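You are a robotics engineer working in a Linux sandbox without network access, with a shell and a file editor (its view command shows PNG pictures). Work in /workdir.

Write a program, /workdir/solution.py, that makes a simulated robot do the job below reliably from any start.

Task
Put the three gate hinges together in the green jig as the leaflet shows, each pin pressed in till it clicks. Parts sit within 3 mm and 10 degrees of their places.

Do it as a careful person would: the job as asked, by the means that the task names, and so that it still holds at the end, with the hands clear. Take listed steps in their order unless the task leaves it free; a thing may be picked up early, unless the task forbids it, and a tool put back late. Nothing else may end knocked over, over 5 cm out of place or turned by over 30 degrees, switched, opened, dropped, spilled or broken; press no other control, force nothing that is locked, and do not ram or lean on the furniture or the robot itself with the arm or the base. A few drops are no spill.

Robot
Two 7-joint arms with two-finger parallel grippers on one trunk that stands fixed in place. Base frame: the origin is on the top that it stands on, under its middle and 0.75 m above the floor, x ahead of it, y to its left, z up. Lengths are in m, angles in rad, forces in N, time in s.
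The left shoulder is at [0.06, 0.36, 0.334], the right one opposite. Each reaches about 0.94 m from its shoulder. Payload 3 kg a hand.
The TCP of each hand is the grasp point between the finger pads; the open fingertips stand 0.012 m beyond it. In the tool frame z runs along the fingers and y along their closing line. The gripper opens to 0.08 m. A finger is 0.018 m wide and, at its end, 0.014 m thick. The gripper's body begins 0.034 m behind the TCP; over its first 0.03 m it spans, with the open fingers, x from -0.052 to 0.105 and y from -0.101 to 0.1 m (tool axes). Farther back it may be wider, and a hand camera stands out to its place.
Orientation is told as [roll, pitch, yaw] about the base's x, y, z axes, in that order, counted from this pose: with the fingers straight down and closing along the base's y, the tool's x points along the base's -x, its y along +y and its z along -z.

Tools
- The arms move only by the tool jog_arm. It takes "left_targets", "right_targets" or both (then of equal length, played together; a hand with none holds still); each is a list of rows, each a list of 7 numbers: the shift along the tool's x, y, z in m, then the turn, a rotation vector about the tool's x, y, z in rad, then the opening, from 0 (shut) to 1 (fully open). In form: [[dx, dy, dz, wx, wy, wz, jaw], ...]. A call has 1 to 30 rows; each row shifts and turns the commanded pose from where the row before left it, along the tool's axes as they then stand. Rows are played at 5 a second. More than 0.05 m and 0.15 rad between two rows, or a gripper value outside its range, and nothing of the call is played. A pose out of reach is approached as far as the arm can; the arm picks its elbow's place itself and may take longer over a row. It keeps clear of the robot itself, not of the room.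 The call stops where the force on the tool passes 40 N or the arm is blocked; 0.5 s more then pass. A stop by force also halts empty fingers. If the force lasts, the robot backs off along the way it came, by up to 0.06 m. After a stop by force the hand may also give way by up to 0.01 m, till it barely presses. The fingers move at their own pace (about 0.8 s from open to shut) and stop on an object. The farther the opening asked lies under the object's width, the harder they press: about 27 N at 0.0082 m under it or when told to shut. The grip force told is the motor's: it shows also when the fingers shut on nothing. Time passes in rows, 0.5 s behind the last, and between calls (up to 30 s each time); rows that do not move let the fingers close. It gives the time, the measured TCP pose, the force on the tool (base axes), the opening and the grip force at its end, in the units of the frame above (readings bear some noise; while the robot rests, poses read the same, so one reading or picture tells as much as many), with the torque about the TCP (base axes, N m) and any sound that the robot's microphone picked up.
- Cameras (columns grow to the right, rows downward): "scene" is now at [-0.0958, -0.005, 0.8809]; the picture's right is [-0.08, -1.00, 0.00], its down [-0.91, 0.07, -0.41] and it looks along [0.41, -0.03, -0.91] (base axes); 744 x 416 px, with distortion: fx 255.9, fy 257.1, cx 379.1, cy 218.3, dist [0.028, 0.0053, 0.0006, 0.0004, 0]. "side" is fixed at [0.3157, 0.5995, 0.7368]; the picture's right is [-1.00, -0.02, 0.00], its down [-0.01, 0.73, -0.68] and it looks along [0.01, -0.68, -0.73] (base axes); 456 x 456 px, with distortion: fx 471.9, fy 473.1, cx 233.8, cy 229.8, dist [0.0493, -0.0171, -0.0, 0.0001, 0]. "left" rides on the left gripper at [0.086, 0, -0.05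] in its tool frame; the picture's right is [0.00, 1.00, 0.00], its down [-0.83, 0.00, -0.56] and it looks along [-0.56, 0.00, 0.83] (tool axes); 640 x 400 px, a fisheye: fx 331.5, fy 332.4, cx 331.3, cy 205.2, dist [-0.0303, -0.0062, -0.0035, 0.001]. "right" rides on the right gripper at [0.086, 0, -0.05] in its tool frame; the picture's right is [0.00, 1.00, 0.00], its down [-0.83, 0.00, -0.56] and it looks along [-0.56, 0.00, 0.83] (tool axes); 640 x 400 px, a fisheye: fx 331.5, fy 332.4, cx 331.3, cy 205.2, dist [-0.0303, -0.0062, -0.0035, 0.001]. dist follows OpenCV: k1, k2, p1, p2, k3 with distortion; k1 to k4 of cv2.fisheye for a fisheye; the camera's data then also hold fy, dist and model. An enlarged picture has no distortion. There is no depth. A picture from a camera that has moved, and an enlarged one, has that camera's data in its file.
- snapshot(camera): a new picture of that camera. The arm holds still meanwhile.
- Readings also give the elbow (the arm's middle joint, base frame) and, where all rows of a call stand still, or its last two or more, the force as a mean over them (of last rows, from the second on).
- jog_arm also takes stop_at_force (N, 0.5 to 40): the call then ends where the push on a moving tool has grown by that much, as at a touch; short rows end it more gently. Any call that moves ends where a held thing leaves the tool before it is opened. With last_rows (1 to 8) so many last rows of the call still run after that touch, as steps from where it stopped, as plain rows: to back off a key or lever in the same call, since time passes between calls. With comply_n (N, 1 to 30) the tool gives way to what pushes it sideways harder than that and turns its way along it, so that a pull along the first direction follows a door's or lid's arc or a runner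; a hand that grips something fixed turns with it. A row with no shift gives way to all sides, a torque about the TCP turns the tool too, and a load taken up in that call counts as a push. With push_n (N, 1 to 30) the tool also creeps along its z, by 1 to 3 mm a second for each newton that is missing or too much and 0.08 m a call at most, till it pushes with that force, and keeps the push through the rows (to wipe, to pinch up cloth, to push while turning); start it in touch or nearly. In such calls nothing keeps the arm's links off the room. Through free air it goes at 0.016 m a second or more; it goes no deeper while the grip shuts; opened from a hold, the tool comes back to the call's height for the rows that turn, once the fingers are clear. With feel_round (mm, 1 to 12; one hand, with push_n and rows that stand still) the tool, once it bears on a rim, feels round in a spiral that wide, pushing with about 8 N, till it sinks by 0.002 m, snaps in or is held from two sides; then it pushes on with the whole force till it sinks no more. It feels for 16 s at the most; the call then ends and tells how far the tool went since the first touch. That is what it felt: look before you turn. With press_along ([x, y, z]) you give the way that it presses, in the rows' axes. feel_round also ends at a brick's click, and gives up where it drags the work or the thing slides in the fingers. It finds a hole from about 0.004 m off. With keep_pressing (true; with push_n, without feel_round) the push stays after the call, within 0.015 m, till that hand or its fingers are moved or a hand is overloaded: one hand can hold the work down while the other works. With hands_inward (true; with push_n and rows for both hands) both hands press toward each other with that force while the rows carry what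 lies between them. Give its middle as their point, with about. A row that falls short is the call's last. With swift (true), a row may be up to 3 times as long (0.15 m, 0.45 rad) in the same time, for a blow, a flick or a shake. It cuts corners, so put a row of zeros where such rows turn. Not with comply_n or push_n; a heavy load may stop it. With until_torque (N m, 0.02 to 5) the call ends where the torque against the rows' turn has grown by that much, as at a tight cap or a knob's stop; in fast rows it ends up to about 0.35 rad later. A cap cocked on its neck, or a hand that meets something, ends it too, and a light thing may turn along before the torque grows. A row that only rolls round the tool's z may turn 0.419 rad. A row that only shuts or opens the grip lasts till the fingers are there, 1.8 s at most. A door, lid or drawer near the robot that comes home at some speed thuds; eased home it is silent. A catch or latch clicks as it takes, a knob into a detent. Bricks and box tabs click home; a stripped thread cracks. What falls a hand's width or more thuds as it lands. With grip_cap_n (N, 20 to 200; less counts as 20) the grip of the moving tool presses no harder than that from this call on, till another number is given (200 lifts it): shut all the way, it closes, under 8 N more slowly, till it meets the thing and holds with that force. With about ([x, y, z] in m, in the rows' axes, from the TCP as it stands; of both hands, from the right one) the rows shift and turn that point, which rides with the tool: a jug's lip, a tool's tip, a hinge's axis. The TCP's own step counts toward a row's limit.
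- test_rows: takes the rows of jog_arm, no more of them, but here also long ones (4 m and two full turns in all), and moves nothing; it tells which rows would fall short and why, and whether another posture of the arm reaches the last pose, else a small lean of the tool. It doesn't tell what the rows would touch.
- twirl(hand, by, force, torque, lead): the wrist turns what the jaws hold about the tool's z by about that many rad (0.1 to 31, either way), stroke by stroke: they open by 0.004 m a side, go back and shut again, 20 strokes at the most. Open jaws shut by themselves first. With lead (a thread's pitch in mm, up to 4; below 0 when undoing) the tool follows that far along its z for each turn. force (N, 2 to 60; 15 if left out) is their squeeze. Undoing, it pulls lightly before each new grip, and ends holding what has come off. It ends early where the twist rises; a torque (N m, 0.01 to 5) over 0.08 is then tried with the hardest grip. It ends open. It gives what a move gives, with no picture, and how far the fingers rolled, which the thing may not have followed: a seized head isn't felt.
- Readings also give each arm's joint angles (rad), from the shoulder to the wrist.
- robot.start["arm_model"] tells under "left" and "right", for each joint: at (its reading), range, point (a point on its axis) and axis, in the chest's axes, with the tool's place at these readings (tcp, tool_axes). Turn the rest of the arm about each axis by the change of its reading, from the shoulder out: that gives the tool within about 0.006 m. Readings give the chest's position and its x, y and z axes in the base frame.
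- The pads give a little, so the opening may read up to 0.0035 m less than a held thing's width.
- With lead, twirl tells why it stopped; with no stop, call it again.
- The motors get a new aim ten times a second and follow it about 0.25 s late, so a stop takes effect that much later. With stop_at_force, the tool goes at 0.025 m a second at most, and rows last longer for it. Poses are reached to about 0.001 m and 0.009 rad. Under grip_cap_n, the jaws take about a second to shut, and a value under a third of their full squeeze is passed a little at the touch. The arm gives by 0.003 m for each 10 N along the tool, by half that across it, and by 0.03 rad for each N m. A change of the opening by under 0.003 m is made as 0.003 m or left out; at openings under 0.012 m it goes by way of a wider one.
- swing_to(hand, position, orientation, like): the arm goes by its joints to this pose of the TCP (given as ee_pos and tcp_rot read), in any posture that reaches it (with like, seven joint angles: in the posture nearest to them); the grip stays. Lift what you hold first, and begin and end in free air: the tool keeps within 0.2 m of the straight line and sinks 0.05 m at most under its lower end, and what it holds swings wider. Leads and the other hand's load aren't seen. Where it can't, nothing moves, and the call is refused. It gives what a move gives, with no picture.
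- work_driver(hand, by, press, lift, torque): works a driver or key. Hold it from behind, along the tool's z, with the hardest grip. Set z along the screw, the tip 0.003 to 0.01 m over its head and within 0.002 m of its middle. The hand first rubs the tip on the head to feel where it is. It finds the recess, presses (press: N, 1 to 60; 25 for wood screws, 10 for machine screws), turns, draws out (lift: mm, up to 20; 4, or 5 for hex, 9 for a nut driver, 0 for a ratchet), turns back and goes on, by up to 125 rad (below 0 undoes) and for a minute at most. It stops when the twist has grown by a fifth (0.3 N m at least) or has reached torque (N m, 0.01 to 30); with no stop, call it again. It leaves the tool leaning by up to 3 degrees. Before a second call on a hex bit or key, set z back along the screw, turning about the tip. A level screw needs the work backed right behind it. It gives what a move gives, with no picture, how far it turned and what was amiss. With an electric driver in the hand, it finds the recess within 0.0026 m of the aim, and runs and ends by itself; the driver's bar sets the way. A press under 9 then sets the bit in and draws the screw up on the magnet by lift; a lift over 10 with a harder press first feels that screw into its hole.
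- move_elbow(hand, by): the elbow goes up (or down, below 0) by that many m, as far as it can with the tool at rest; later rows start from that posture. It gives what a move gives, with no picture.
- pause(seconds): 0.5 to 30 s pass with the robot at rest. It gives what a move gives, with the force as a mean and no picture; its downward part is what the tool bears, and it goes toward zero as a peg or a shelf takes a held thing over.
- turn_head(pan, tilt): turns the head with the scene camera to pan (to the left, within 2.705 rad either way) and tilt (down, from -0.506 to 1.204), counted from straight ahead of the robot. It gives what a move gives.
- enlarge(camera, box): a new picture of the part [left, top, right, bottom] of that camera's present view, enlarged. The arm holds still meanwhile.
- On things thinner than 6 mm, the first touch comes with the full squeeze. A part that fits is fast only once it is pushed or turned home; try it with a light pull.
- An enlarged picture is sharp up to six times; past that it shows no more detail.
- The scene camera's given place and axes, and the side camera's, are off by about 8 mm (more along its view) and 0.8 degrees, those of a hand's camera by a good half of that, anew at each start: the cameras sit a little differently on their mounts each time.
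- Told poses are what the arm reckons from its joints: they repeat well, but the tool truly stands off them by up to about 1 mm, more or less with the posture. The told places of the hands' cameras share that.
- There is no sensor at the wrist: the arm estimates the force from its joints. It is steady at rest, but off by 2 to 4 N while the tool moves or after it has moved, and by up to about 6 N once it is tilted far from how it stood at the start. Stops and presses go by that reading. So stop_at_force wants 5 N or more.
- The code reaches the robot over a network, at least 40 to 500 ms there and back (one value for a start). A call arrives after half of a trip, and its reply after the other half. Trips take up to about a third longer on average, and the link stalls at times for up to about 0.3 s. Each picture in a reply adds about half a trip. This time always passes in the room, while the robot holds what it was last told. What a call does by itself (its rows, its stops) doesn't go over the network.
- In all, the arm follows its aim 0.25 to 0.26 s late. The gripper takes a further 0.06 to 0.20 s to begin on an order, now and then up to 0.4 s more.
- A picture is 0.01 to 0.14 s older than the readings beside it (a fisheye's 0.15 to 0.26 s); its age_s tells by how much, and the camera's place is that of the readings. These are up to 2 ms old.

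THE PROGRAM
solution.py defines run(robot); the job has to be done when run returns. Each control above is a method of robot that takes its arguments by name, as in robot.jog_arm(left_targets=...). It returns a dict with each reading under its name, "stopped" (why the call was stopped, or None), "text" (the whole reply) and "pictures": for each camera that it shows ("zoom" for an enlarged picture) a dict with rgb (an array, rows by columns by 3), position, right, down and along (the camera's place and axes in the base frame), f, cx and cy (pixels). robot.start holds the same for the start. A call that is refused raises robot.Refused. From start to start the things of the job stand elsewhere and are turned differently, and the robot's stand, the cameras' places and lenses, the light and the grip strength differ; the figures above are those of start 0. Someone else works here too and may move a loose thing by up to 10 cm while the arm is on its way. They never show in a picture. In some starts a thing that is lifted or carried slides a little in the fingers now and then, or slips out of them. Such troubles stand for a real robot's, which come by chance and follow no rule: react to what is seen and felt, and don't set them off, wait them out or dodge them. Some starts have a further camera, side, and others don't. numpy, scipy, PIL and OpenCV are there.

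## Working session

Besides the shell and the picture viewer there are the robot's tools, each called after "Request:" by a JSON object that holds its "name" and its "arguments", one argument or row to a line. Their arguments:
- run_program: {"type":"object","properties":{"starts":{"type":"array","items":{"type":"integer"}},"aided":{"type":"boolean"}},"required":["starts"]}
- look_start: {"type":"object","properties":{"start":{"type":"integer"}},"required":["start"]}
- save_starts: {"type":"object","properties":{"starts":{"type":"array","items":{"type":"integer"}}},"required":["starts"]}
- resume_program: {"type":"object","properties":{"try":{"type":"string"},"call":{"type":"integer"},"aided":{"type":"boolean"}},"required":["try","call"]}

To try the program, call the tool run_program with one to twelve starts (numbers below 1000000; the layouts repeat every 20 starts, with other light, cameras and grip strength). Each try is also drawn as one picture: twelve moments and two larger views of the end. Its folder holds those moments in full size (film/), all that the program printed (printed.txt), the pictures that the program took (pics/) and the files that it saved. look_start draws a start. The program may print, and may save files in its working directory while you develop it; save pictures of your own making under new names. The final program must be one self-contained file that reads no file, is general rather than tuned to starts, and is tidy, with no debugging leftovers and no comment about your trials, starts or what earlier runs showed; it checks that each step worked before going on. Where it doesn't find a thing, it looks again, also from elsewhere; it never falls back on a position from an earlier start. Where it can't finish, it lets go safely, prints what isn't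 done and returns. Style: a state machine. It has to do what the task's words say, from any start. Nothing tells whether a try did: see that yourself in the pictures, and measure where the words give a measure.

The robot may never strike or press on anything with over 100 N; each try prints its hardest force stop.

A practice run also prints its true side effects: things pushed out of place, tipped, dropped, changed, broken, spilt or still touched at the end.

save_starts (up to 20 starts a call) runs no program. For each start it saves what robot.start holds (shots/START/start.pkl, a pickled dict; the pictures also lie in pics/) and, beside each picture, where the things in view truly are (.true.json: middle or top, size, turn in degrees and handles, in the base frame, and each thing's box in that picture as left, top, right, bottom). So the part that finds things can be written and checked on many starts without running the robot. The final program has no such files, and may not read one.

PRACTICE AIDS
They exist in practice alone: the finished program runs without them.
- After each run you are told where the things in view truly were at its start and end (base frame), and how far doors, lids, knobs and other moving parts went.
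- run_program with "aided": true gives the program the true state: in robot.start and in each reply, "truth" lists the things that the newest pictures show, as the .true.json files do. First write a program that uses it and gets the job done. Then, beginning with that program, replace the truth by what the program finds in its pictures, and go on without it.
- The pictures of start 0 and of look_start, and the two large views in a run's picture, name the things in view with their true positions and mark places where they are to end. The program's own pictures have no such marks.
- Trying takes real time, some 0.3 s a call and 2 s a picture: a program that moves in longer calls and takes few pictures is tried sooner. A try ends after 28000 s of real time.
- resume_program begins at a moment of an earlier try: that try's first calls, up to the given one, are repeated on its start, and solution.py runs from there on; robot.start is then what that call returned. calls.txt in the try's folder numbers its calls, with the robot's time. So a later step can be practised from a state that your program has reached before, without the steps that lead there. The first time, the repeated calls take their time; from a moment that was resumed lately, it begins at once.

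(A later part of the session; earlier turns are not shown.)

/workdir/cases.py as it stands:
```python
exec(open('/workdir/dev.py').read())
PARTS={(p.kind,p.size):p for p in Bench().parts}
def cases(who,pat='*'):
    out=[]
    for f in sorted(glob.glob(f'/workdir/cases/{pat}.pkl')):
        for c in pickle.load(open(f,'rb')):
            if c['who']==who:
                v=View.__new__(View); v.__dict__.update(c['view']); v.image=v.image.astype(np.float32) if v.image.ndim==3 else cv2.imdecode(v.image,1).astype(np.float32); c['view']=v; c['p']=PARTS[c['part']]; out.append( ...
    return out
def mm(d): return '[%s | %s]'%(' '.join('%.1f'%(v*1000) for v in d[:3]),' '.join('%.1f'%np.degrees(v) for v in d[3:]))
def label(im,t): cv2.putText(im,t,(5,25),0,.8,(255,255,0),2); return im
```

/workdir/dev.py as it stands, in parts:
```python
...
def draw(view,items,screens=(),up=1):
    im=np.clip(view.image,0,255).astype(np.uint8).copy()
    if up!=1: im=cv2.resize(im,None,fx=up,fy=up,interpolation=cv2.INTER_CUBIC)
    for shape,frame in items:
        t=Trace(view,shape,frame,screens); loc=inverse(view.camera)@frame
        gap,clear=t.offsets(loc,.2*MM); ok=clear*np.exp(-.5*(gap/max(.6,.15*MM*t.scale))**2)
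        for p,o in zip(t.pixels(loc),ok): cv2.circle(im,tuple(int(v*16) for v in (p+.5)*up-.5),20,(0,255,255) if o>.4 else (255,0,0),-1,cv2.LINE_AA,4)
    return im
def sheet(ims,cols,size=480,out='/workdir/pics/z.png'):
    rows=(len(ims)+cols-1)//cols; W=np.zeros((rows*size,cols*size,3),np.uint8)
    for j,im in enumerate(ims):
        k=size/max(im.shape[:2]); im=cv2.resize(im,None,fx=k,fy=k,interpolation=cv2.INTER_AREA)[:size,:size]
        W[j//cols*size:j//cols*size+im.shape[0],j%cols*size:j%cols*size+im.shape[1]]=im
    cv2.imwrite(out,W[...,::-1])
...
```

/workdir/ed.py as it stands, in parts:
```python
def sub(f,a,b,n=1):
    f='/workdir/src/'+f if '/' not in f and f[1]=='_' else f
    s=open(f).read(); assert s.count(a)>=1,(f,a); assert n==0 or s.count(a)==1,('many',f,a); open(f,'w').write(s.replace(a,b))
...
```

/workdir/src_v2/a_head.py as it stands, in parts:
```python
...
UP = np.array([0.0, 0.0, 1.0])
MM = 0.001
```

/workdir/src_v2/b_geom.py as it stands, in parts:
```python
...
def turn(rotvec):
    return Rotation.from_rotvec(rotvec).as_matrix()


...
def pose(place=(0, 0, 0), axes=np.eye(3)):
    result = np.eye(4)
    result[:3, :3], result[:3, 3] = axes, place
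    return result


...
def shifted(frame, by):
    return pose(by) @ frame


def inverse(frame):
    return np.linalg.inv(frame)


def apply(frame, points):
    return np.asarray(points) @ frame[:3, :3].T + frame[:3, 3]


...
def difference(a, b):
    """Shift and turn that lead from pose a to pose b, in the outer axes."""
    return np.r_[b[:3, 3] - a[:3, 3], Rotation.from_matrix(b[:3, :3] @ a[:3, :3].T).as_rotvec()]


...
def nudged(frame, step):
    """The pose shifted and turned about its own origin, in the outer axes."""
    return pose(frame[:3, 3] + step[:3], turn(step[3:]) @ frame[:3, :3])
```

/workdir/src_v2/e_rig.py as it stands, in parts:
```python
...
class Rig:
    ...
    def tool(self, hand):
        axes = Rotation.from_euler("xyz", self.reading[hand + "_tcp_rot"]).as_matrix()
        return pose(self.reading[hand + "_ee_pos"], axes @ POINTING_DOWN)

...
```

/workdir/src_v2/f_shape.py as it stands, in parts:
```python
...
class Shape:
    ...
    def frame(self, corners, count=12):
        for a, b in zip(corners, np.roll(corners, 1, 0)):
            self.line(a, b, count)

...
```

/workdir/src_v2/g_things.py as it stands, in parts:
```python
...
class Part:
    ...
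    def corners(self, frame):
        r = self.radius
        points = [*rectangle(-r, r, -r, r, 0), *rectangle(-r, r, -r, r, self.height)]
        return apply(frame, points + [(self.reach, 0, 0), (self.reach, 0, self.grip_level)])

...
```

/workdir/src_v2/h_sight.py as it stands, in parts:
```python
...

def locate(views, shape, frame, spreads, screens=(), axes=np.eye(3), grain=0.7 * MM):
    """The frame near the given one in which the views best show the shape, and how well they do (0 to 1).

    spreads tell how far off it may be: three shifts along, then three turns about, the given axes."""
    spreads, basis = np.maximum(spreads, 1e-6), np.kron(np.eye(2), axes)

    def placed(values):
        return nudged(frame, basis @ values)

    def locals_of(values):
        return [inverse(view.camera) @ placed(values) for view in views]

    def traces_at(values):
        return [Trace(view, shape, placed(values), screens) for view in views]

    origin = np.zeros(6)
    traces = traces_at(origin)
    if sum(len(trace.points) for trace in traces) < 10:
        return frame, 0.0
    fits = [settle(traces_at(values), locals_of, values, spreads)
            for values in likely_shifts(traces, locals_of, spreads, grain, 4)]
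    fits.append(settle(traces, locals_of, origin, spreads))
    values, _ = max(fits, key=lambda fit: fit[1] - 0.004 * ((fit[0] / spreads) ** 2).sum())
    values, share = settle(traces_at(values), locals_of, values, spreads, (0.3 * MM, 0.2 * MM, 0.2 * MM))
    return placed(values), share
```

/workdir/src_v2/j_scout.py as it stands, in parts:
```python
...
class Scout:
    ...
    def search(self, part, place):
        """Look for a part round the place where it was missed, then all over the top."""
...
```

View /workdir/pics/z.png

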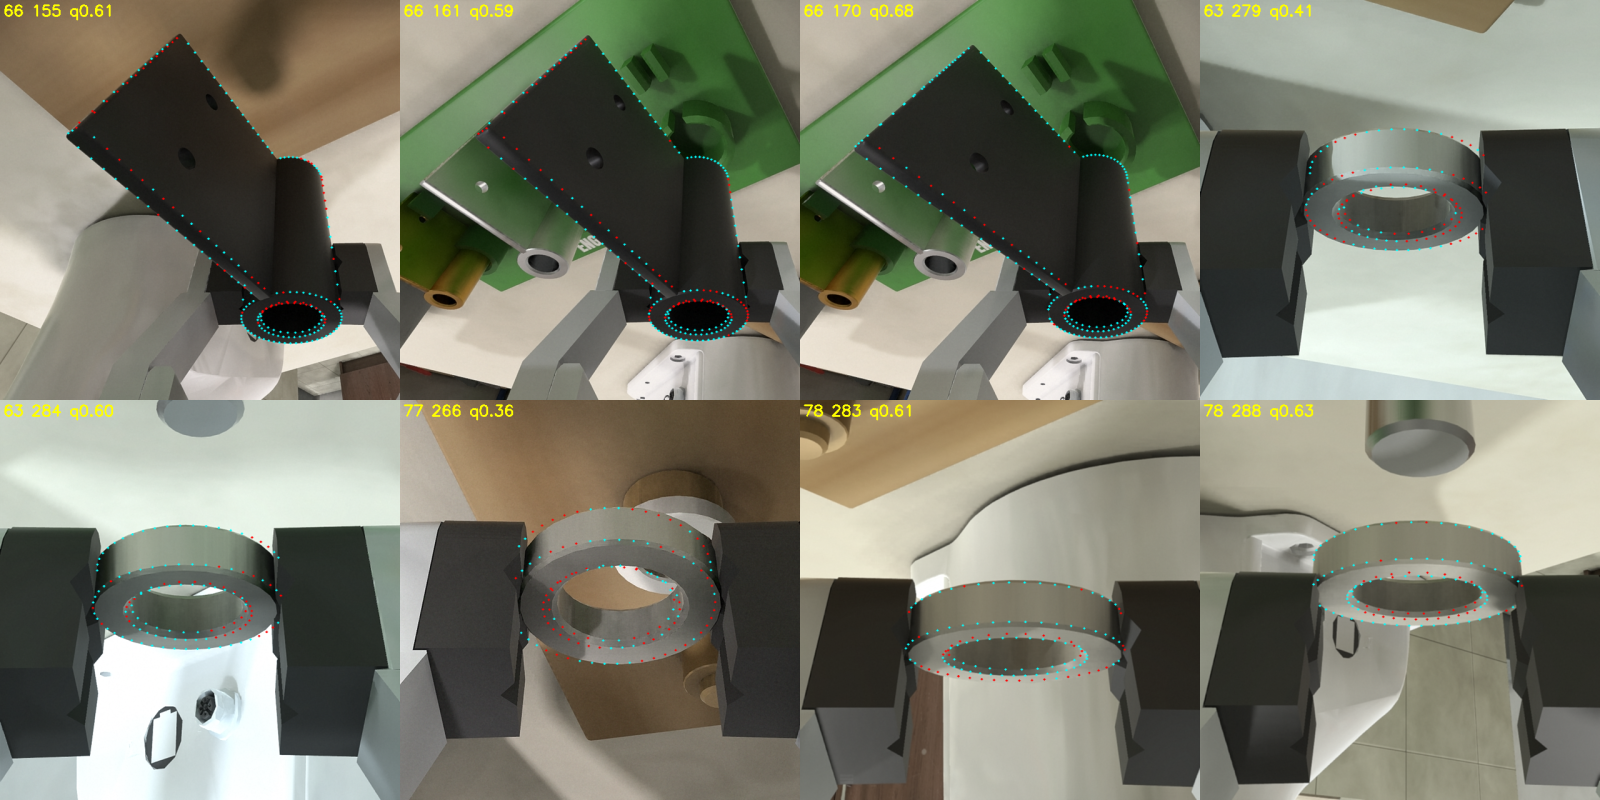

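```bash
cd /workdir && cat > t51.py <<'E'
exec(open('cases.py').read())
import sys
C=[c for c in cases('see_held') if c['spreads'][0]<.002]
def fit_held(view,part,held):
    spreads=(2*MM,MM,2*MM,0.015,0.07,0.08*(part.reach>0))
    fits=[locate([view],part.shape,shifted(view.tool@held,-sag*UP),spreads,axes=view.tool[:3,:3]) for sag in (0,5*MM,10*MM,15*MM)]
    return fits
k=int(sys.argv[1]); rng=np.random.default_rng(k); t=time.time(); bad=0
for c in C[k::2]:
    v,p=c['view'],c['p']; held=inverse(v.tool)@c['frame']
    fits=fit_held(v,p,held); f,q=max(fits,key=lambda x:x[1]); d=difference(inverse(v.tool)@c['found'],inverse(v.tool)@f)
    foot=np.linalg.norm((f[:3,3]-c['found'][:3,3])[:2])
    if foot>.0003 or abs(d[2])>.0005 or q<.5: print(c['run'][-2:],c['n'],c['part'],'%.2f -> %.2f'%(c['q'],q),mm(d),np.round([x[1] for x in fits],2),'y %.1f'%(1e3*apply(inverse(v.tool)@f,p.grip_level*UP)[1]))
    g=pose(apply(f,p.grip_level*UP)); step=np.r_[v.tool[:3,0]*rng.normal()*.0015+UP*rng.uniform(0,.014),v.tool[:3,1]*rng.normal()*.06+UP*rng.normal()*.05*(p.reach>0)]
    f2,q2=max(fit_held(v,p,inverse(v.tool)@nudged(g,step)@inverse(g)@f),key=lambda x:x[1]); d=difference(f,f2)
    if np.linalg.norm(d[:2])>.0005 or abs(d[2])>.001: bad+=1; print('   slide',c['run'][-2:],c['n'],c['part'],mm(step),'%.2f -> %.2f'%(q,q2),mm(d))
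print(len(C[k::2]),bad,time.time()-t)
E
(OMP_NUM_THREADS=1 python3 t51.py 0 > o1.txt & OMP_NUM_THREADS=1 python3 t51.py 1 > o2.txt; wait); cat o1.txt o2.txt
```

```text
63 123 ('lower leaf', 0) 0.62 -> 0.68 [-0.5 -0.2 0.2 | 0.1 0.2 0.1] [0.68 0.62 0.28 0.25] y -0.2
63 153 ('lower leaf', 1) 0.24 -> 0.65 [-0.4 -1.2 -0.0 | 0.1 -0.4 1.5] [0.65 0.64 0.17 0.15] y -0.4
   slide 63 202 ('pin', 0) [1.7 -3.0 0.5 | -3.7 -2.1 0.0] 0.80 -> 0.47 [3.2 -5.1 -0.8 | -3.4 -2.2 -0.0]
   slide 63 248 ('pin', 2) [0.1 -0.1 1.7 | -1.6 -1.6 -0.0] 0.77 -> 0.59 [1.3 -1.1 0.3 | -1.3 -1.5 -0.0]
63 279 ('washer', 0) 0.41 -> 0.75 [-1.0 -0.7 0.7 | -0.1 -0.1 -0.0] [0.74 0.75 0.24 0.09] y -0.1
   slide 63 301 ('washer', 0) [-0.2 -0.6 9.1 | -3.3 1.2 0.0] 0.52 -> 0.52 [-0.5 -1.0 -0.6 | -1.0 0.5 0.0]
   slide 63 363 ('washer', 2) [-1.6 -0.9 5.0 | 2.3 -4.0 -0.0] 0.67 -> 0.66 [-0.5 -0.2 -0.2 | -0.0 0.1 -0.0]
   slide 63 410 ('upper leaf', 1) [-2.2 1.5 11.7 | 0.7 1.0 -3.5] 0.64 -> 0.44 [-3.0 1.9 0.5 | 1.3 2.2 -2.3]
   slide 63 433 ('upper leaf', 2) [0.0 -0.0 0.8 | -0.4 -4.4 1.1] 0.69 -> 0.56 [3.2 -0.2 -0.1 | -0.1 -2.4 0.2]
   slide 66 133 ('lower leaf', 1) [-0.6 0.1 2.9 | -0.5 -6.0 -1.4] 0.68 -> 0.56 [4.0 -0.4 2.0 | -0.3 -4.1 0.1]
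   slide 66 155 ('lower leaf', 2) [0.4 -0.3 9.4 | -3.1 -4.5 3.8] 0.64 -> 0.37 [2.7 -2.1 0.7 | -1.5 -2.1 -2.5]
   slide 66 197 ('pin', 0) [1.1 -1.1 13.4 | -4.4 -4.4 0.0] 0.77 -> 0.47 [5.0 -4.5 2.5 | -1.4 -1.5 0.0]
66 242 ('pin', 2) 0.40 -> 0.82 [-0.7 -0.1 11.3 | 0.3 1.4 0.0] [0.4  0.46 0.82 0.8 ] y -0.1
66 262 ('pin', 2) 0.33 -> 0.57 [-0.4 0.0 11.0 | 0.1 2.1 0.0] [0.34 0.36 0.57 0.56] y 0.0
69 128 ('lower leaf', 1) 0.48 -> 0.61 [-0.2 -0.5 0.0 | 0.6 -0.1 0.1] [0.61 0.57 0.29 0.21] y -0.4
   slide 69 150 ('lower leaf', 2) [0.2 -0.0 11.5 | 0.3 4.6 -4.0] 0.59 -> 0.46 [-4.1 0.9 -1.6 | 0.2 1.4 -0.4]
   slide 69 220 ('pin', 2) [2.4 -2.4 0.4 | -1.4 -1.4 0.0] 0.81 -> 0.50 [3.0 -3.2 -0.6 | -2.0 -1.9 0.0]
69 252 ('washer', 0) 0.72 -> 0.73 [-1.0 0.0 0.6 | -0.0 -0.5 -0.0] [0.73 0.73 0.48 0.09] y 0.8
69 273 ('washer', 1) 0.40 -> 0.79 [-0.5 0.6 0.3 | 0.1 -0.0 0.0] [0.79 0.79 0.34 0.13] y 0.8
   slide 69 317 ('upper leaf', 0) [0.2 -0.1 3.2 | -2.8 -4.0 0.8] 0.77 -> 0.50 [2.4 -1.4 -0.1 | -1.5 -2.3 2.3]
   slide 69 339 ('upper leaf', 1) [0.7 -0.5 11.3 | -2.0 -2.9 0.8] 0.64 -> 0.40 [2.2 -1.2 0.3 | -1.6 -2.5 2.4]
   slide 74 105 ('lower leaf', 0) [2.1 -0.0 7.7 | 0.0 8.1 3.5] 0.69 -> 0.50 [-3.4 -0.3 -1.2 | -0.2 2.2 0.4]
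   slide 74 149 ('lower leaf', 2) [0.5 -0.0 5.8 | 0.0 6.5 -0.3] 0.65 -> 0.43 [-5.2 0.5 -1.9 | -0.0 2.2 0.1]
74 218 ('pin', 2) 0.61 -> 0.78 [-0.2 0.5 0.1 | -0.5 -0.1 -0.0] [0.78 0.77 0.25 0.23] y 0.3
   slide 74 218 ('pin', 2) [0.4 0.1 5.3 | -1.0 3.9 0.0] 0.78 -> 0.55 [-2.5 -0.5 0.0 | -0.5 2.3 0.0]
74 291 ('washer', 2) 0.29 -> 0.82 [-0.0 0.9 0.3 | -0.1 -0.3 0.0] [0.82 0.79 0.2  0.13] y 0.3
   slide 74 291 ('washer', 2) [2.4 -0.6 4.4 | -1.0 -3.5 -0.0] 0.82 -> 0.77 [0.8 -0.2 0.5 | -0.2 -0.7 -0.0]
   slide 74 337 ('upper leaf', 1) [1.9 -1.1 12.1 | -3.3 -5.8 -0.7] 0.66 -> 0.38 [5.7 -2.9 0.5 | -3.2 -5.8 4.3]
   slide 75 130 ('lower leaf', 1) [0.5 -0.0 7.3 | 0.0 6.7 -3.7] 0.73 -> 0.58 [-4.1 0.1 7.4 | -0.1 7.3 -0.1]
75 153 ('lower leaf', 2) 0.47 -> 0.48 [0.1 -0.1 -0.0 | -0.1 -0.1 0.1] [0.48 0.48 0.27 0.15] y -0.1
   slide 75 178 ('pin', 0) [0.5 -1.9 4.5 | -1.6 -0.4 0.0] 0.72 -> 0.63 [0.9 -2.7 -0.9 | -1.0 -0.5 0.0]
75 201 ('pin', 1) 0.58 -> 0.71 [-0.3 -0.5 0.1 | 0.5 -0.1 -0.0] [0.71 0.43 0.26 0.2 ] y 0.2
   slide 75 201 ('pin', 1) [0.5 -0.9 8.1 | -4.8 -2.8 0.0] 0.71 -> 0.49 [2.8 -5.1 -1.1 | -2.9 -1.7 0.0]
   slide 75 224 ('pin', 2) [-0.9 0.9 7.0 | 6.8 6.8 -0.0] 0.77 -> 0.32 [-6.6 6.5 2.4 | 5.2 5.3 -0.0]
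75 255 ('washer', 0) 0.61 -> 0.64 [-0.5 -0.1 0.3 | -0.0 -0.1 0.0] [0.64 0.63 0.13 0.09] y 0.2
   slide 75 255 ('washer', 0) [0.2 0.1 0.8 | -0.4 1.6 -0.0] 0.64 -> 0.64 [-0.8 -0.2 -0.2 | -0.1 0.2 0.0]
75 298 ('washer', 2) 0.26 -> 0.76 [0.3 1.0 -0.1 | 0.0 -0.5 -0.0] [0.76 0.56 0.19 0.15] y 0.1
   slide 77 128 ('lower leaf', 1) [-1.9 0.2 2.6 | 0.5 6.1 -2.8] 0.69 -> 0.43 [-5.8 0.8 -2.3 | 0.6 2.0 -0.5]
77 150 ('lower leaf', 2) 0.60 -> 0.69 [-0.5 0.3 0.1 | -0.2 -0.3 -0.1] [0.69 0.67 0.33 0.27] y 0.7
   slide 77 174 ('pin', 0) [-0.3 1.2 0.9 | 5.8 1.6 0.0] 0.78 -> 0.44 [-1.4 6.0 1.3 | 3.7 0.9 0.0]
   slide 77 220 ('pin', 2) [0.1 0.3 12.3 | 3.5 -1.0 -0.0] 0.78 -> 0.56 [0.5 2.8 1.0 | 1.0 -0.1 -0.0]
77 266 ('washer', 1) 0.36 -> 0.82 [-0.0 1.0 0.1 | 0.0 -0.1 0.0] [0.82 0.75 0.25 0.24] y 0.2
   slide 77 266 ('washer', 1) [-0.3 -1.2 5.1 | -2.3 0.6 0.0] 0.82 -> 0.81 [-0.1 -0.6 -0.4 | -0.5 0.1 -0.0]
77 288 ('washer', 2) 0.63 -> 0.70 [-0.6 -0.1 0.4 | 0.1 -0.2 0.0] [0.69 0.7  0.28 0.16] y 0.2
   slide 77 311 ('upper leaf', 0) [0.7 -0.5 1.9 | -2.8 -4.0 -2.4] 0.81 -> 0.55 [2.0 -1.2 0.1 | -1.5 -2.3 1.8]
   slide 78 126 ('lower leaf', 1) [-0.3 0.0 8.0 | 0.1 10.1 0.4] 0.59 -> 0.39 [-8.9 0.1 -2.9 | -0.1 5.1 -0.0]
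   slide 78 149 ('lower leaf', 2) [-1.6 0.0 6.7 | 0.0 2.2 2.1] 0.64 -> 0.56 [-1.5 -0.2 -0.1 | -0.1 1.7 -0.1]
   slide 78 195 ('pin', 1) [0.7 -1.2 12.6 | -0.9 -0.5 -0.0] 0.72 -> 0.59 [0.8 -1.5 -0.5 | -0.5 -0.2 -0.0]
78 283 ('washer', 2) 0.61 -> 0.63 [-0.4 -0.0 0.2 | 0.1 -0.1 -0.0] [0.62 0.63 0.22 0.13] y 0.0
78 306 ('upper leaf', 0) 0.48 -> 0.70 [-0.1 -0.5 0.4 | 0.0 0.3 0.6] [0.7  0.69 0.19 0.16] y -0.1
   slide 78 306 ('upper leaf', 0) [-1.6 1.0 7.9 | 1.8 3.0 0.5] 0.70 -> 0.47 [-2.5 1.6 0.2 | 1.6 2.4 -2.4]
   slide 78 328 ('upper leaf', 1) [1.0 -0.6 9.7 | -1.6 -2.7 1.9] 0.62 -> 0.43 [2.5 -1.3 -0.1 | -1.3 -2.2 2.6]
   slide 78 379 ('upper leaf', 2) [-0.5 0.0 5.1 | -0.3 -3.8 0.9] 0.65 -> 0.54 [2.0 -0.3 0.2 | -0.3 -1.8 -0.1]
   slide 79 125 ('lower leaf', 1) [0.1 0.0 11.0 | 0.0 -1.0 -4.3] 0.77 -> 0.77 [1.1 0.2 0.8 | 0.1 0.4 -0.1]
   slide 79 180 ('pin', 0) [-0.2 0.4 8.6 | 3.6 2.0 -0.0] 0.80 -> 0.61 [-2.0 3.0 3.6 | 3.3 2.0 -0.0]
   slide 79 203 ('pin', 1) [-1.3 -0.8 5.8 | 2.5 -4.4 -0.0] 0.84 -> 0.76 [1.5 0.9 1.0 | 2.6 -4.4 -0.0]
79 226 ('pin', 2) 0.61 -> 0.86 [0.1 -0.5 -0.4 | 0.4 -0.7 0.0] [0.86 0.62 0.51 0.27] y -0.2
   slide 79 264 ('washer', 0) [2.4 0.6 11.9 | -1.3 5.1 0.0] 0.58 -> 0.51 [1.1 0.5 0.3 | -0.5 1.3 0.0]
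79 286 ('washer', 1) 0.69 -> 0.70 [-0.9 0.0 0.5 | -0.0 -0.6 0.0] [0.69 0.7  0.27 0.21] y -0.2
79 309 ('washer', 2) 0.63 -> 0.65 [-0.3 0.1 0.1 | -0.0 -0.1 0.0] [0.65 0.64 0.23 0.18] y -0.3
94 38 78.11034560203552
   slide 63 230 ('pin', 1) [-0.0 0.0 5.6 | -1.7 -2.1 -0.0] 0.78 -> 0.68 [0.5 -0.4 -0.2 | -0.1 -0.3 -0.0]
   slide 63 253 ('pin', 2) [-0.0 0.0 3.9 | 1.5 4.2 0.0] 0.74 -> 0.54 [-3.5 1.8 1.4 | 0.6 1.0 0.0]
63 284 ('washer', 0) 0.60 -> 0.75 [-1.6 -0.4 1.0 | 0.0 -0.3 0.0] [0.74 0.75 0.21 0.1 ] y -0.1
   slide 63 346 ('washer', 1) [0.7 0.7 7.3 | -4.0 4.0 0.0] 0.74 -> 0.72 [-0.6 -0.5 -0.3 | -0.7 0.8 0.0]
   slide 63 438 ('upper leaf', 2) [0.1 1.2 11.2 | 1.7 -0.1 2.5] 0.64 -> 0.60 [0.2 1.6 -0.3 | 0.8 -0.0 0.0]
   slide 66 139 ('lower leaf', 1) [-0.2 -0.4 0.2 | 0.9 -0.3 -2.8] 0.69 -> 0.74 [0.3 0.7 0.6 | 0.0 -0.0 0.1]
66 237 ('pin', 2) 0.30 -> 0.82 [-1.1 -0.2 11.9 | 0.5 1.6 0.0] [0.3  0.28 0.44 0.82] y -0.1
   slide 66 237 ('pin', 2) [0.9 -1.0 12.9 | 3.6 3.6 0.0] 0.82 -> 0.57 [-2.2 1.9 -0.8 | 1.1 1.3 0.0]
66 252 ('pin', 2) 0.38 -> 0.54 [-0.2 0.0 11.0 | 0.2 2.2 0.0] [0.38 0.34 0.54 0.53] y 0.0
66 272 ('pin', 2) 0.34 -> 0.57 [-0.2 -0.0 11.1 | -0.1 1.5 0.0] [0.35 0.37 0.57 0.56] y 0.0
   slide 69 155 ('lower leaf', 2) [-0.3 3.4 8.9 | -0.1 -0.0 -4.1] 0.61 -> 0.43 [-0.1 1.9 -0.2 | 1.4 -0.0 -3.3]
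   slide 69 178 ('pin', 0) [-0.4 0.3 6.0 | 1.9 2.3 0.0] 0.75 -> 0.58 [-1.8 1.7 0.8 | 0.7 0.7 0.0]
   slide 69 225 ('pin', 2) [2.0 -1.1 3.4 | -0.2 -0.3 -0.0] 0.79 -> 0.57 [0.8 -0.5 0.6 | -1.0 -1.6 -0.0]
   slide 69 256 ('washer', 0) [0.2 0.1 10.7 | 1.2 -2.7 0.0] 0.68 -> 0.67 [-0.7 -0.3 -0.3 | -0.1 0.2 -0.0]
69 344 ('upper leaf', 1) 0.65 -> 0.66 [0.5 -0.1 -0.3 | 0.2 -0.0 0.0] [0.66 0.6  0.22 0.18] y 0.9
   slide 74 109 ('lower leaf', 0) [0.8 1.0 12.8 | 2.5 -2.1 0.0] 0.66 -> 0.58 [0.7 0.7 -0.2 | 1.1 -1.1 -0.0]
   slide 74 177 ('pin', 0) [-0.3 0.6 2.1 | -3.6 -1.6 -0.0] 0.78 -> 0.61 [1.1 -2.8 -1.0 | -1.0 -0.3 0.0]
   slide 74 200 ('pin', 1) [-0.8 -0.4 11.9 | -1.5 2.7 0.0] 0.78 -> 0.56 [-1.8 -1.0 0.3 | -1.2 2.1 0.0]
74 223 ('pin', 2) 0.65 -> 0.80 [-0.2 0.4 0.1 | -0.4 -0.1 -0.0] [0.8  0.49 0.3  0.26] y 0.3
   slide 74 342 ('upper leaf', 1) [1.2 0.4 4.0 | -1.4 3.8 1.9] 0.66 -> 0.63 [-0.4 -0.4 -0.1 | -0.3 0.2 0.2]
   slide 74 364 ('upper leaf', 2) [1.3 1.5 12.7 | 0.4 -0.4 -2.7] 0.63 -> 0.55 [0.5 0.9 0.5 | 0.1 0.1 -0.0]
   slide 75 136 ('lower leaf', 1) [-0.1 0.1 5.1 | 0.5 0.3 -1.3] 0.79 -> 0.79 [-0.3 0.4 0.1 | 0.1 0.0 -0.1]
75 158 ('lower leaf', 2) 0.42 -> 0.43 [0.1 -0.1 0.0 | 0.0 0.2 0.1] [0.43 0.41 0.33 0.18] y -0.1
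   slide 75 158 ('lower leaf', 2) [-0.4 1.8 4.9 | -9.1 -2.0 0.1] 0.43 -> 0.27 [1.2 -5.3 -0.9 | -2.6 -0.4 3.7]
75 206 ('pin', 1) 0.63 -> 0.79 [-0.2 -0.4 0.1 | 0.4 -0.1 -0.0] [0.79 0.54 0.37 0.28] y 0.2
   slide 75 206 ('pin', 1) [1.2 -1.1 12.1 | 4.7 5.1 0.0] 0.79 -> 0.51 [-2.9 3.2 1.4 | 1.2 1.1 0.0]
75 260 ('washer', 0) 0.65 -> 0.66 [-0.8 -0.0 0.5 | 0.0 -0.2 0.0] [0.65 0.66 0.25 0.18] y 0.1
   slide 75 400 ('upper leaf', 0) [0.1 -0.0 2.0 | -1.4 -2.2 -0.9] 0.60 -> 0.56 [0.6 -0.4 0.2 | -0.3 -0.6 0.7]
   slide 75 484 ('upper leaf', 2) [0.4 -0.7 6.3 | 2.3 1.2 1.0] 0.56 -> 0.53 [-0.7 1.3 0.2 | 1.4 0.8 0.7]
   slide 77 110 ('lower leaf', 0) [0.6 -0.0 9.4 | 0.0 6.9 1.2] 0.70 -> 0.54 [-3.2 0.0 -1.1 | 0.2 2.2 -0.1]
   slide 77 179 ('pin', 0) [1.4 -2.0 10.4 | -1.7 -1.2 -0.0] 0.74 -> 0.62 [2.2 -2.6 -0.2 | -2.2 -1.8 -0.0]
   slide 77 225 ('pin', 2) [-0.0 -0.1 0.3 | -2.5 0.7 0.0] 0.81 -> 0.70 [-0.1 -0.6 -0.2 | -0.3 0.0 0.0]
77 271 ('washer', 1) 0.35 -> 0.79 [0.0 1.0 0.3 | 0.0 -0.1 0.0] [0.79 0.76 0.33 0.31] y 0.2
   slide 77 292 ('washer', 2) [-1.5 -0.1 11.0 | -0.4 4.7 0.0] 0.64 -> 0.61 [-1.1 -0.1 -0.3 | -0.1 1.5 0.0]
   slide 77 341 ('upper leaf', 1) [-0.4 0.3 8.7 | 5.4 9.2 -2.0] 0.72 -> 0.43 [-7.7 5.1 1.0 | 4.3 7.0 -4.5]
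   slide 78 178 ('pin', 0) [-1.1 1.1 10.6 | 1.9 1.9 -0.0] 0.74 -> 0.53 [-2.9 2.4 1.2 | 0.8 1.0 -0.0]
   slide 78 266 ('washer', 1) [0.0 -0.0 5.6 | -2.5 -2.1 -0.0] 0.65 -> 0.53 [-0.8 0.8 -0.1 | -1.3 -1.1 -0.0]
78 288 ('washer', 2) 0.63 -> 0.67 [-0.3 -0.0 0.4 | 0.0 0.6 -0.0] [0.41 0.66 0.67 0.65] y -0.0
   slide 78 384 ('upper leaf', 2) [-0.2 -0.5 3.8 | -3.4 1.2 -2.6] 0.56 -> 0.57 [-0.5 -1.8 -0.1 | -1.3 0.4 0.1]
79 131 ('lower leaf', 1) 0.66 -> 0.71 [0.3 -0.3 0.1 | 0.0 0.2 0.3] [0.71 0.53 0.39 0.38] y -0.4
   slide 79 131 ('lower leaf', 1) [0.0 -0.0 11.3 | 0.0 4.6 1.8] 0.71 -> 0.73 [-3.2 0.2 6.3 | 0.2 5.2 -0.0]
   slide 79 160 ('lower leaf', 2) [-0.0 0.0 2.8 | -1.4 -5.3 -6.5] 0.68 -> 0.37 [3.0 -0.8 0.3 | -0.7 -2.8 -1.6]
   slide 79 185 ('pin', 0) [-0.3 0.3 6.7 | 1.3 1.6 -0.0] 0.78 -> 0.75 [-0.5 0.4 0.8 | -0.7 -0.9 0.0]
79 231 ('pin', 2) 0.63 -> 0.88 [-0.2 -0.4 0.1 | 0.4 -0.0 0.0] [0.88 0.57 0.4  0.37] y -0.2
79 269 ('washer', 0) 0.60 -> 0.61 [-0.4 -0.0 0.2 | -0.1 -0.1 0.0] [0.6  0.61 0.21 0.17] y -0.3
   slide 79 269 ('washer', 0) [-1.7 1.7 7.7 | -1.0 -1.0 0.0] 0.61 -> 0.57 [-2.0 1.9 -0.3 | -1.1 -1.1 0.0]
   slide 79 339 ('upper leaf', 0) [0.1 0.0 5.3 | -2.0 3.6 2.1] 0.70 -> 0.55 [-2.3 -1.2 0.2 | -1.2 2.3 1.9]
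94 33 77.34347486495972
```

```bash
cd /workdir && cat > misses.py <<'E'
import glob,re,sys
import numpy as np
from scipy.spatial.transform import Rotation as R
S={}
for f in sorted(sum((glob.glob(f'runs/{p}*/printed.txt') for p in sys.argv[1:]),[])):
    part=None;st=None;stops=[]
    for l in open(f):
        if l.startswith('====='): part=' '.join(l.split('[')[0].split()[2:])
        if l.startswith('-- '): st=l.split()[1]; stops=[]
        m=re.search(r' r\[([^\]]*)\] F\[([^\]]*)\]',l)
        if m: rot=R.from_euler('xyz',[float(x) for x in m.group(1).split(',')]).as_matrix()@np.diag([-1,1,-1]); stops+=['changed by' in l]*('stop_at' in l)
        m=re.match(r'# miss \[([^\]]*)\]',l)
        if m and st in('insert','grasp'):
            d=np.array([float(x) for x in m.group(1).replace('|',' ').split()]); S.setdefault((st,part),[]).append([*(np.r_[d[:2],0]@rot)[:2],d[2],len(stops),sum(stops)])
for k,v in sorted(S.items()):
    v=np.array(v); print(k,len(v),'mean',v[:,:3].mean(0).round(2),'sd',v[:,:3].std(0).round(2),'calls',np.bincount(v[:,3].astype(int)),'stops',np.bincount(v[:,4].astype(int)))
E
python3 misses.py 018 023
```

```text
('grasp', 'lower leaf') 36 mean [-0.26 -0.11 -0.11] sd [0.39 0.3  0.38] calls [ 0 36] stops [36]
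('grasp', 'pin') 36 mean [ 0.03 -0.04 -0.11] sd [0.34 0.36 0.37] calls [ 0 36] stops [36]
('grasp', 'upper leaf') 32 mean [-0.11  0.08 -0.04] sd [0.38 0.39 0.33] calls [ 0 32] stops [32]
('grasp', 'washer') 34 mean [-0.08  0.02  1.46] sd [0.4  0.41 7.71] calls [ 0 33  1] stops [34]
('insert', 'lower leaf') 37 mean [-0.06 -0.    0.35] sd [0.32 0.29 1.49] calls [ 0 33  2  2] stops [26  9  1  1]
('insert', 'pin') 39 mean [-0.29  0.04  6.25] sd [0.39 0.37 2.06] calls [ 0 33  1  5] stops [ 0 33  2  4]
('insert', 'upper leaf') 31 mean [-0.13 -0.   -0.13] sd [0.39 0.34 0.23] calls [ 0 31] stops [30  1]
('insert', 'washer') 33 mean [ 0.12 -0.04  4.18] sd [0.31 0.3  3.91] calls [ 0 27  6] stops [25  7  1]
```

```bash
cd /workdir && cat ed.py && python3 - <<'E'
from ed import *
sub('src/h_sight.py','''def locate(views, shape, frame, spreads, screens=(), axes=np.eye(3), grain=0.7 * MM):
    """The frame near the given one in which the views best show the shape, and how well they do (0 to 1).

    spreads tell how far off it may be: three shifts along, then three turns about, the given axes."""
    spreads, basis = np.maximum(spreads, 1e-6), np.kron(np.eye(2), axes)

    def placed(values):
        return nudged(frame, basis @ values)
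''','''def locate(views, shape, frame, spreads, screens=(), pivot=None, grain=0.7 * MM):
    """The frame near the given one in which the views best show the shape, and how well they do (0 to 1).

    spreads tell how far off it may be: three shifts along, then three turns about, the axes of the pivot."""
    spreads, pivot = np.maximum(spreads, 1e-6), pose(frame[:3, 3]) if pivot is None else pivot
    on_pivot = inverse(pivot) @ frame

    def placed(values):
        return pivot @ pose(values[:3], turn(values[3:])) @ on_pivot
''')
E
cat > t51.py <<'E'
exec(open('cases.py').read())
import sys
C=[c for c in cases('see_held') if c['spreads'][0]<.002]
def fit_held(view,part,held):
    spreads=(1.2*MM,MM,1.5*MM,0.015,0.05,0.06*(part.reach>0)); f=view.tool@held
    for _ in range(3):
        fits=[(*locate([view],part.shape,shifted(f,-sag*UP),spreads,pivot=view.tool),sag) for sag in np.arange(5)*4*MM]
        g,q,sag=max(fits,key=lambda x:x[1]-8*x[2]); d=np.abs(part.corners(g)-part.corners(f)).max(); f=g
        if d<2*MM: break
    return f,q
k=int(sys.argv[1]); rng=np.random.default_rng(k); t=time.time(); bad=0; D={}
for c in C[k::2]:
    v,p=c['view'],c['p']; held=inverse(v.tool)@c['frame']
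    f,q=fit_held(v,p,held); d=difference(inverse(v.tool)@c['found'],inverse(v.tool)@f); D.setdefault(p.kind,[]).append(d[:3]*1e3)
    foot=np.linalg.norm((f[:3,3]-c['found'][:3,3])[:2])
    if foot>.0007 or abs(d[2])>.001 or q<.5: print(c['run'][-2:],c['n'],c['part'],'%.2f -> %.2f'%(c['q'],q),mm(d))
    g=pose(v.tool[:3,3]); step=np.r_[v.tool[:3,0]*rng.normal()*.0007+UP*rng.uniform(0,.015),v.tool[:3,1]*rng.normal()*.05+UP*rng.normal()*.05*(p.reach>0)]
    f2,q2=fit_held(v,p,inverse(v.tool)@nudged(g,step)@inverse(g)@f); d=difference(f,f2)
    if np.linalg.norm(d[:2])>.001 or abs(d[2])>.0015: bad+=1; print('   slide',c['run'][-2:],c['n'],c['part'],mm(step),'%.2f -> %.2f'%(q,q2),mm(d))
print(len(C[k::2]),bad,time.time()-t,{a:np.median(b,0).round(2) for a,b in D.items()})
E
(OMP_NUM_THREADS=1 python3 t51.py 0 > o1.txt & OMP_NUM_THREADS=1 python3 t51.py 1 > o2.txt; wait); cat o1.txt o2.txt
```

```text
def sub(f,a,b,n=1):
    f='/workdir/src/'+f if '/' not in f and f[1]=='_' else f
    s=open(f).read(); assert s.count(a)>=1,(f,a); assert n==0 or s.count(a)==1,('many',f,a); open(f,'w').write(s.replace(a,b))
def between(f,a,b,new):
    f='/workdir/src/'+f if '/' not in f and f[1]=='_' else f
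    s=open(f).read(); i=s.index(a); j=s.index(b,i) if b else len(s); open(f,'w').write(s[:i]+new+s[j:])
63 153 ('lower leaf', 1) 0.24 -> 0.65 [-0.2 -1.3 -0.0 | 0.2 -0.2 1.6]
   slide 63 202 ('pin', 0) [0.8 -1.4 0.5 | -3.1 -1.8 0.0] 0.80 -> 0.55 [1.7 -2.8 -0.1 | -2.3 -1.5 -0.0]
66 242 ('pin', 2) 0.40 -> 0.80 [-0.5 -0.2 11.1 | 0.3 1.2 0.0]
66 262 ('pin', 2) 0.33 -> 0.56 [-0.2 0.1 10.9 | 0.1 2.2 0.0]
74 291 ('washer', 2) 0.29 -> 0.82 [-0.1 0.9 0.3 | -0.2 -0.3 0.0]
   slide 75 130 ('lower leaf', 1) [0.2 -0.0 7.9 | 0.0 5.6 -3.7] 0.71 -> 0.60 [-3.1 1.6 8.6 | 0.0 5.4 -1.5]
75 153 ('lower leaf', 2) 0.47 -> 0.48 [0.1 -0.1 -0.0 | 0.1 0.0 0.1]
   slide 75 224 ('pin', 2) [-0.4 0.4 7.5 | 5.7 5.7 -0.0] 0.77 -> 0.34 [-4.7 4.2 1.3 | 4.5 4.6 -0.0]
75 298 ('washer', 2) 0.26 -> 0.76 [0.2 1.0 -0.1 | -0.0 -0.5 0.0]
   slide 77 174 ('pin', 0) [-0.2 0.6 1.0 | 4.9 1.3 0.0] 0.78 -> 0.55 [-0.8 2.6 0.2 | 2.3 0.7 0.0]
77 266 ('washer', 1) 0.36 -> 0.82 [0.0 1.0 0.0 | -0.1 -0.1 0.0]
   slide 78 126 ('lower leaf', 1) [-0.2 0.0 8.6 | 0.1 8.4 0.4] 0.59 -> 0.33 [-6.1 0.3 9.0 | -0.0 8.2 -0.2]
   slide 79 125 ('lower leaf', 1) [0.0 0.0 11.8 | 0.0 -0.8 -4.3] 0.77 -> 0.81 [1.4 0.3 -1.4 | 0.2 -1.4 -0.2]
   slide 79 264 ('washer', 0) [1.1 0.3 13.2 | -1.1 4.2 0.0] 0.58 -> 0.53 [1.0 0.5 0.4 | -0.2 1.3 -0.0]
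94 7 141.96121525764465 {'lower leaf': array([-0.02, -0.05,  0.02]), 'pin': array([ 0.  , -0.  , -0.02]), 'washer': array([ 0.02,  0.01, -0.01]), 'upper leaf': array([-0.01,  0.02, -0.  ])}
63 284 ('washer', 0) 0.60 -> 0.74 [-0.7 -0.4 0.5 | 0.1 0.1 -0.0]
66 237 ('pin', 2) 0.30 -> 0.83 [-1.1 -0.2 11.8 | 0.5 1.6 0.0]
66 252 ('pin', 2) 0.38 -> 0.38 [-0.4 -0.1 0.0 | 0.1 -0.7 -0.0]
   slide 66 252 ('pin', 2) [-0.3 0.2 3.7 | -0.3 -0.5 0.0] 0.38 -> 0.40 [-1.0 0.7 -0.4 | 0.6 0.8 -0.0]
66 272 ('pin', 2) 0.34 -> 0.57 [0.3 -0.1 10.9 | -0.0 1.7 0.0]
   slide 75 136 ('lower leaf', 1) [-0.0 0.1 5.4 | 0.4 0.2 -1.3] 0.79 -> 0.70 [-1.6 -0.5 5.1 | 0.3 0.3 -1.6]
75 158 ('lower leaf', 2) 0.42 -> 0.43 [0.1 -0.1 0.0 | 0.1 0.2 0.1]
77 271 ('washer', 1) 0.35 -> 0.79 [0.0 1.0 0.3 | -0.0 -0.1 0.0]
   slide 78 384 ('upper leaf', 2) [-0.1 -0.3 4.1 | -2.8 1.0 -2.6] 0.56 -> 0.59 [-0.3 -1.4 -0.0 | -1.0 0.3 0.1]
   slide 79 131 ('lower leaf', 1) [0.0 -0.0 12.1 | 0.0 3.8 1.8] 0.71 -> 0.60 [-2.5 -1.0 15.4 | 0.1 3.6 1.0]
94 4 142.056973695755 {'lower leaf': array([ 0.  , -0.01,  0.  ]), 'pin': array([-0., -0.,  0.]), 'washer': array([0., 0., 0.]), 'upper leaf': array([ 0.01, -0.01,  0.  ])}
```

```bash
cd /workdir && cat > t50.py <<'E'
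exec(open('cases.py').read())
C=cases('see_held'); ims=[]
for run,n in (('75',130),('79',131),('78',126),('75',158)):
    c=[c for c in C if c['run'].endswith(run) and c['n']==n][0]
    ims.append(label(draw(c['view'],[(c['p'].shape,c['found'])]),'%s %d q%.2f'%(run,n,c['q'])))
sheet(ims,4,400)
E
python3 t50.py
```

```text
(no output)
```

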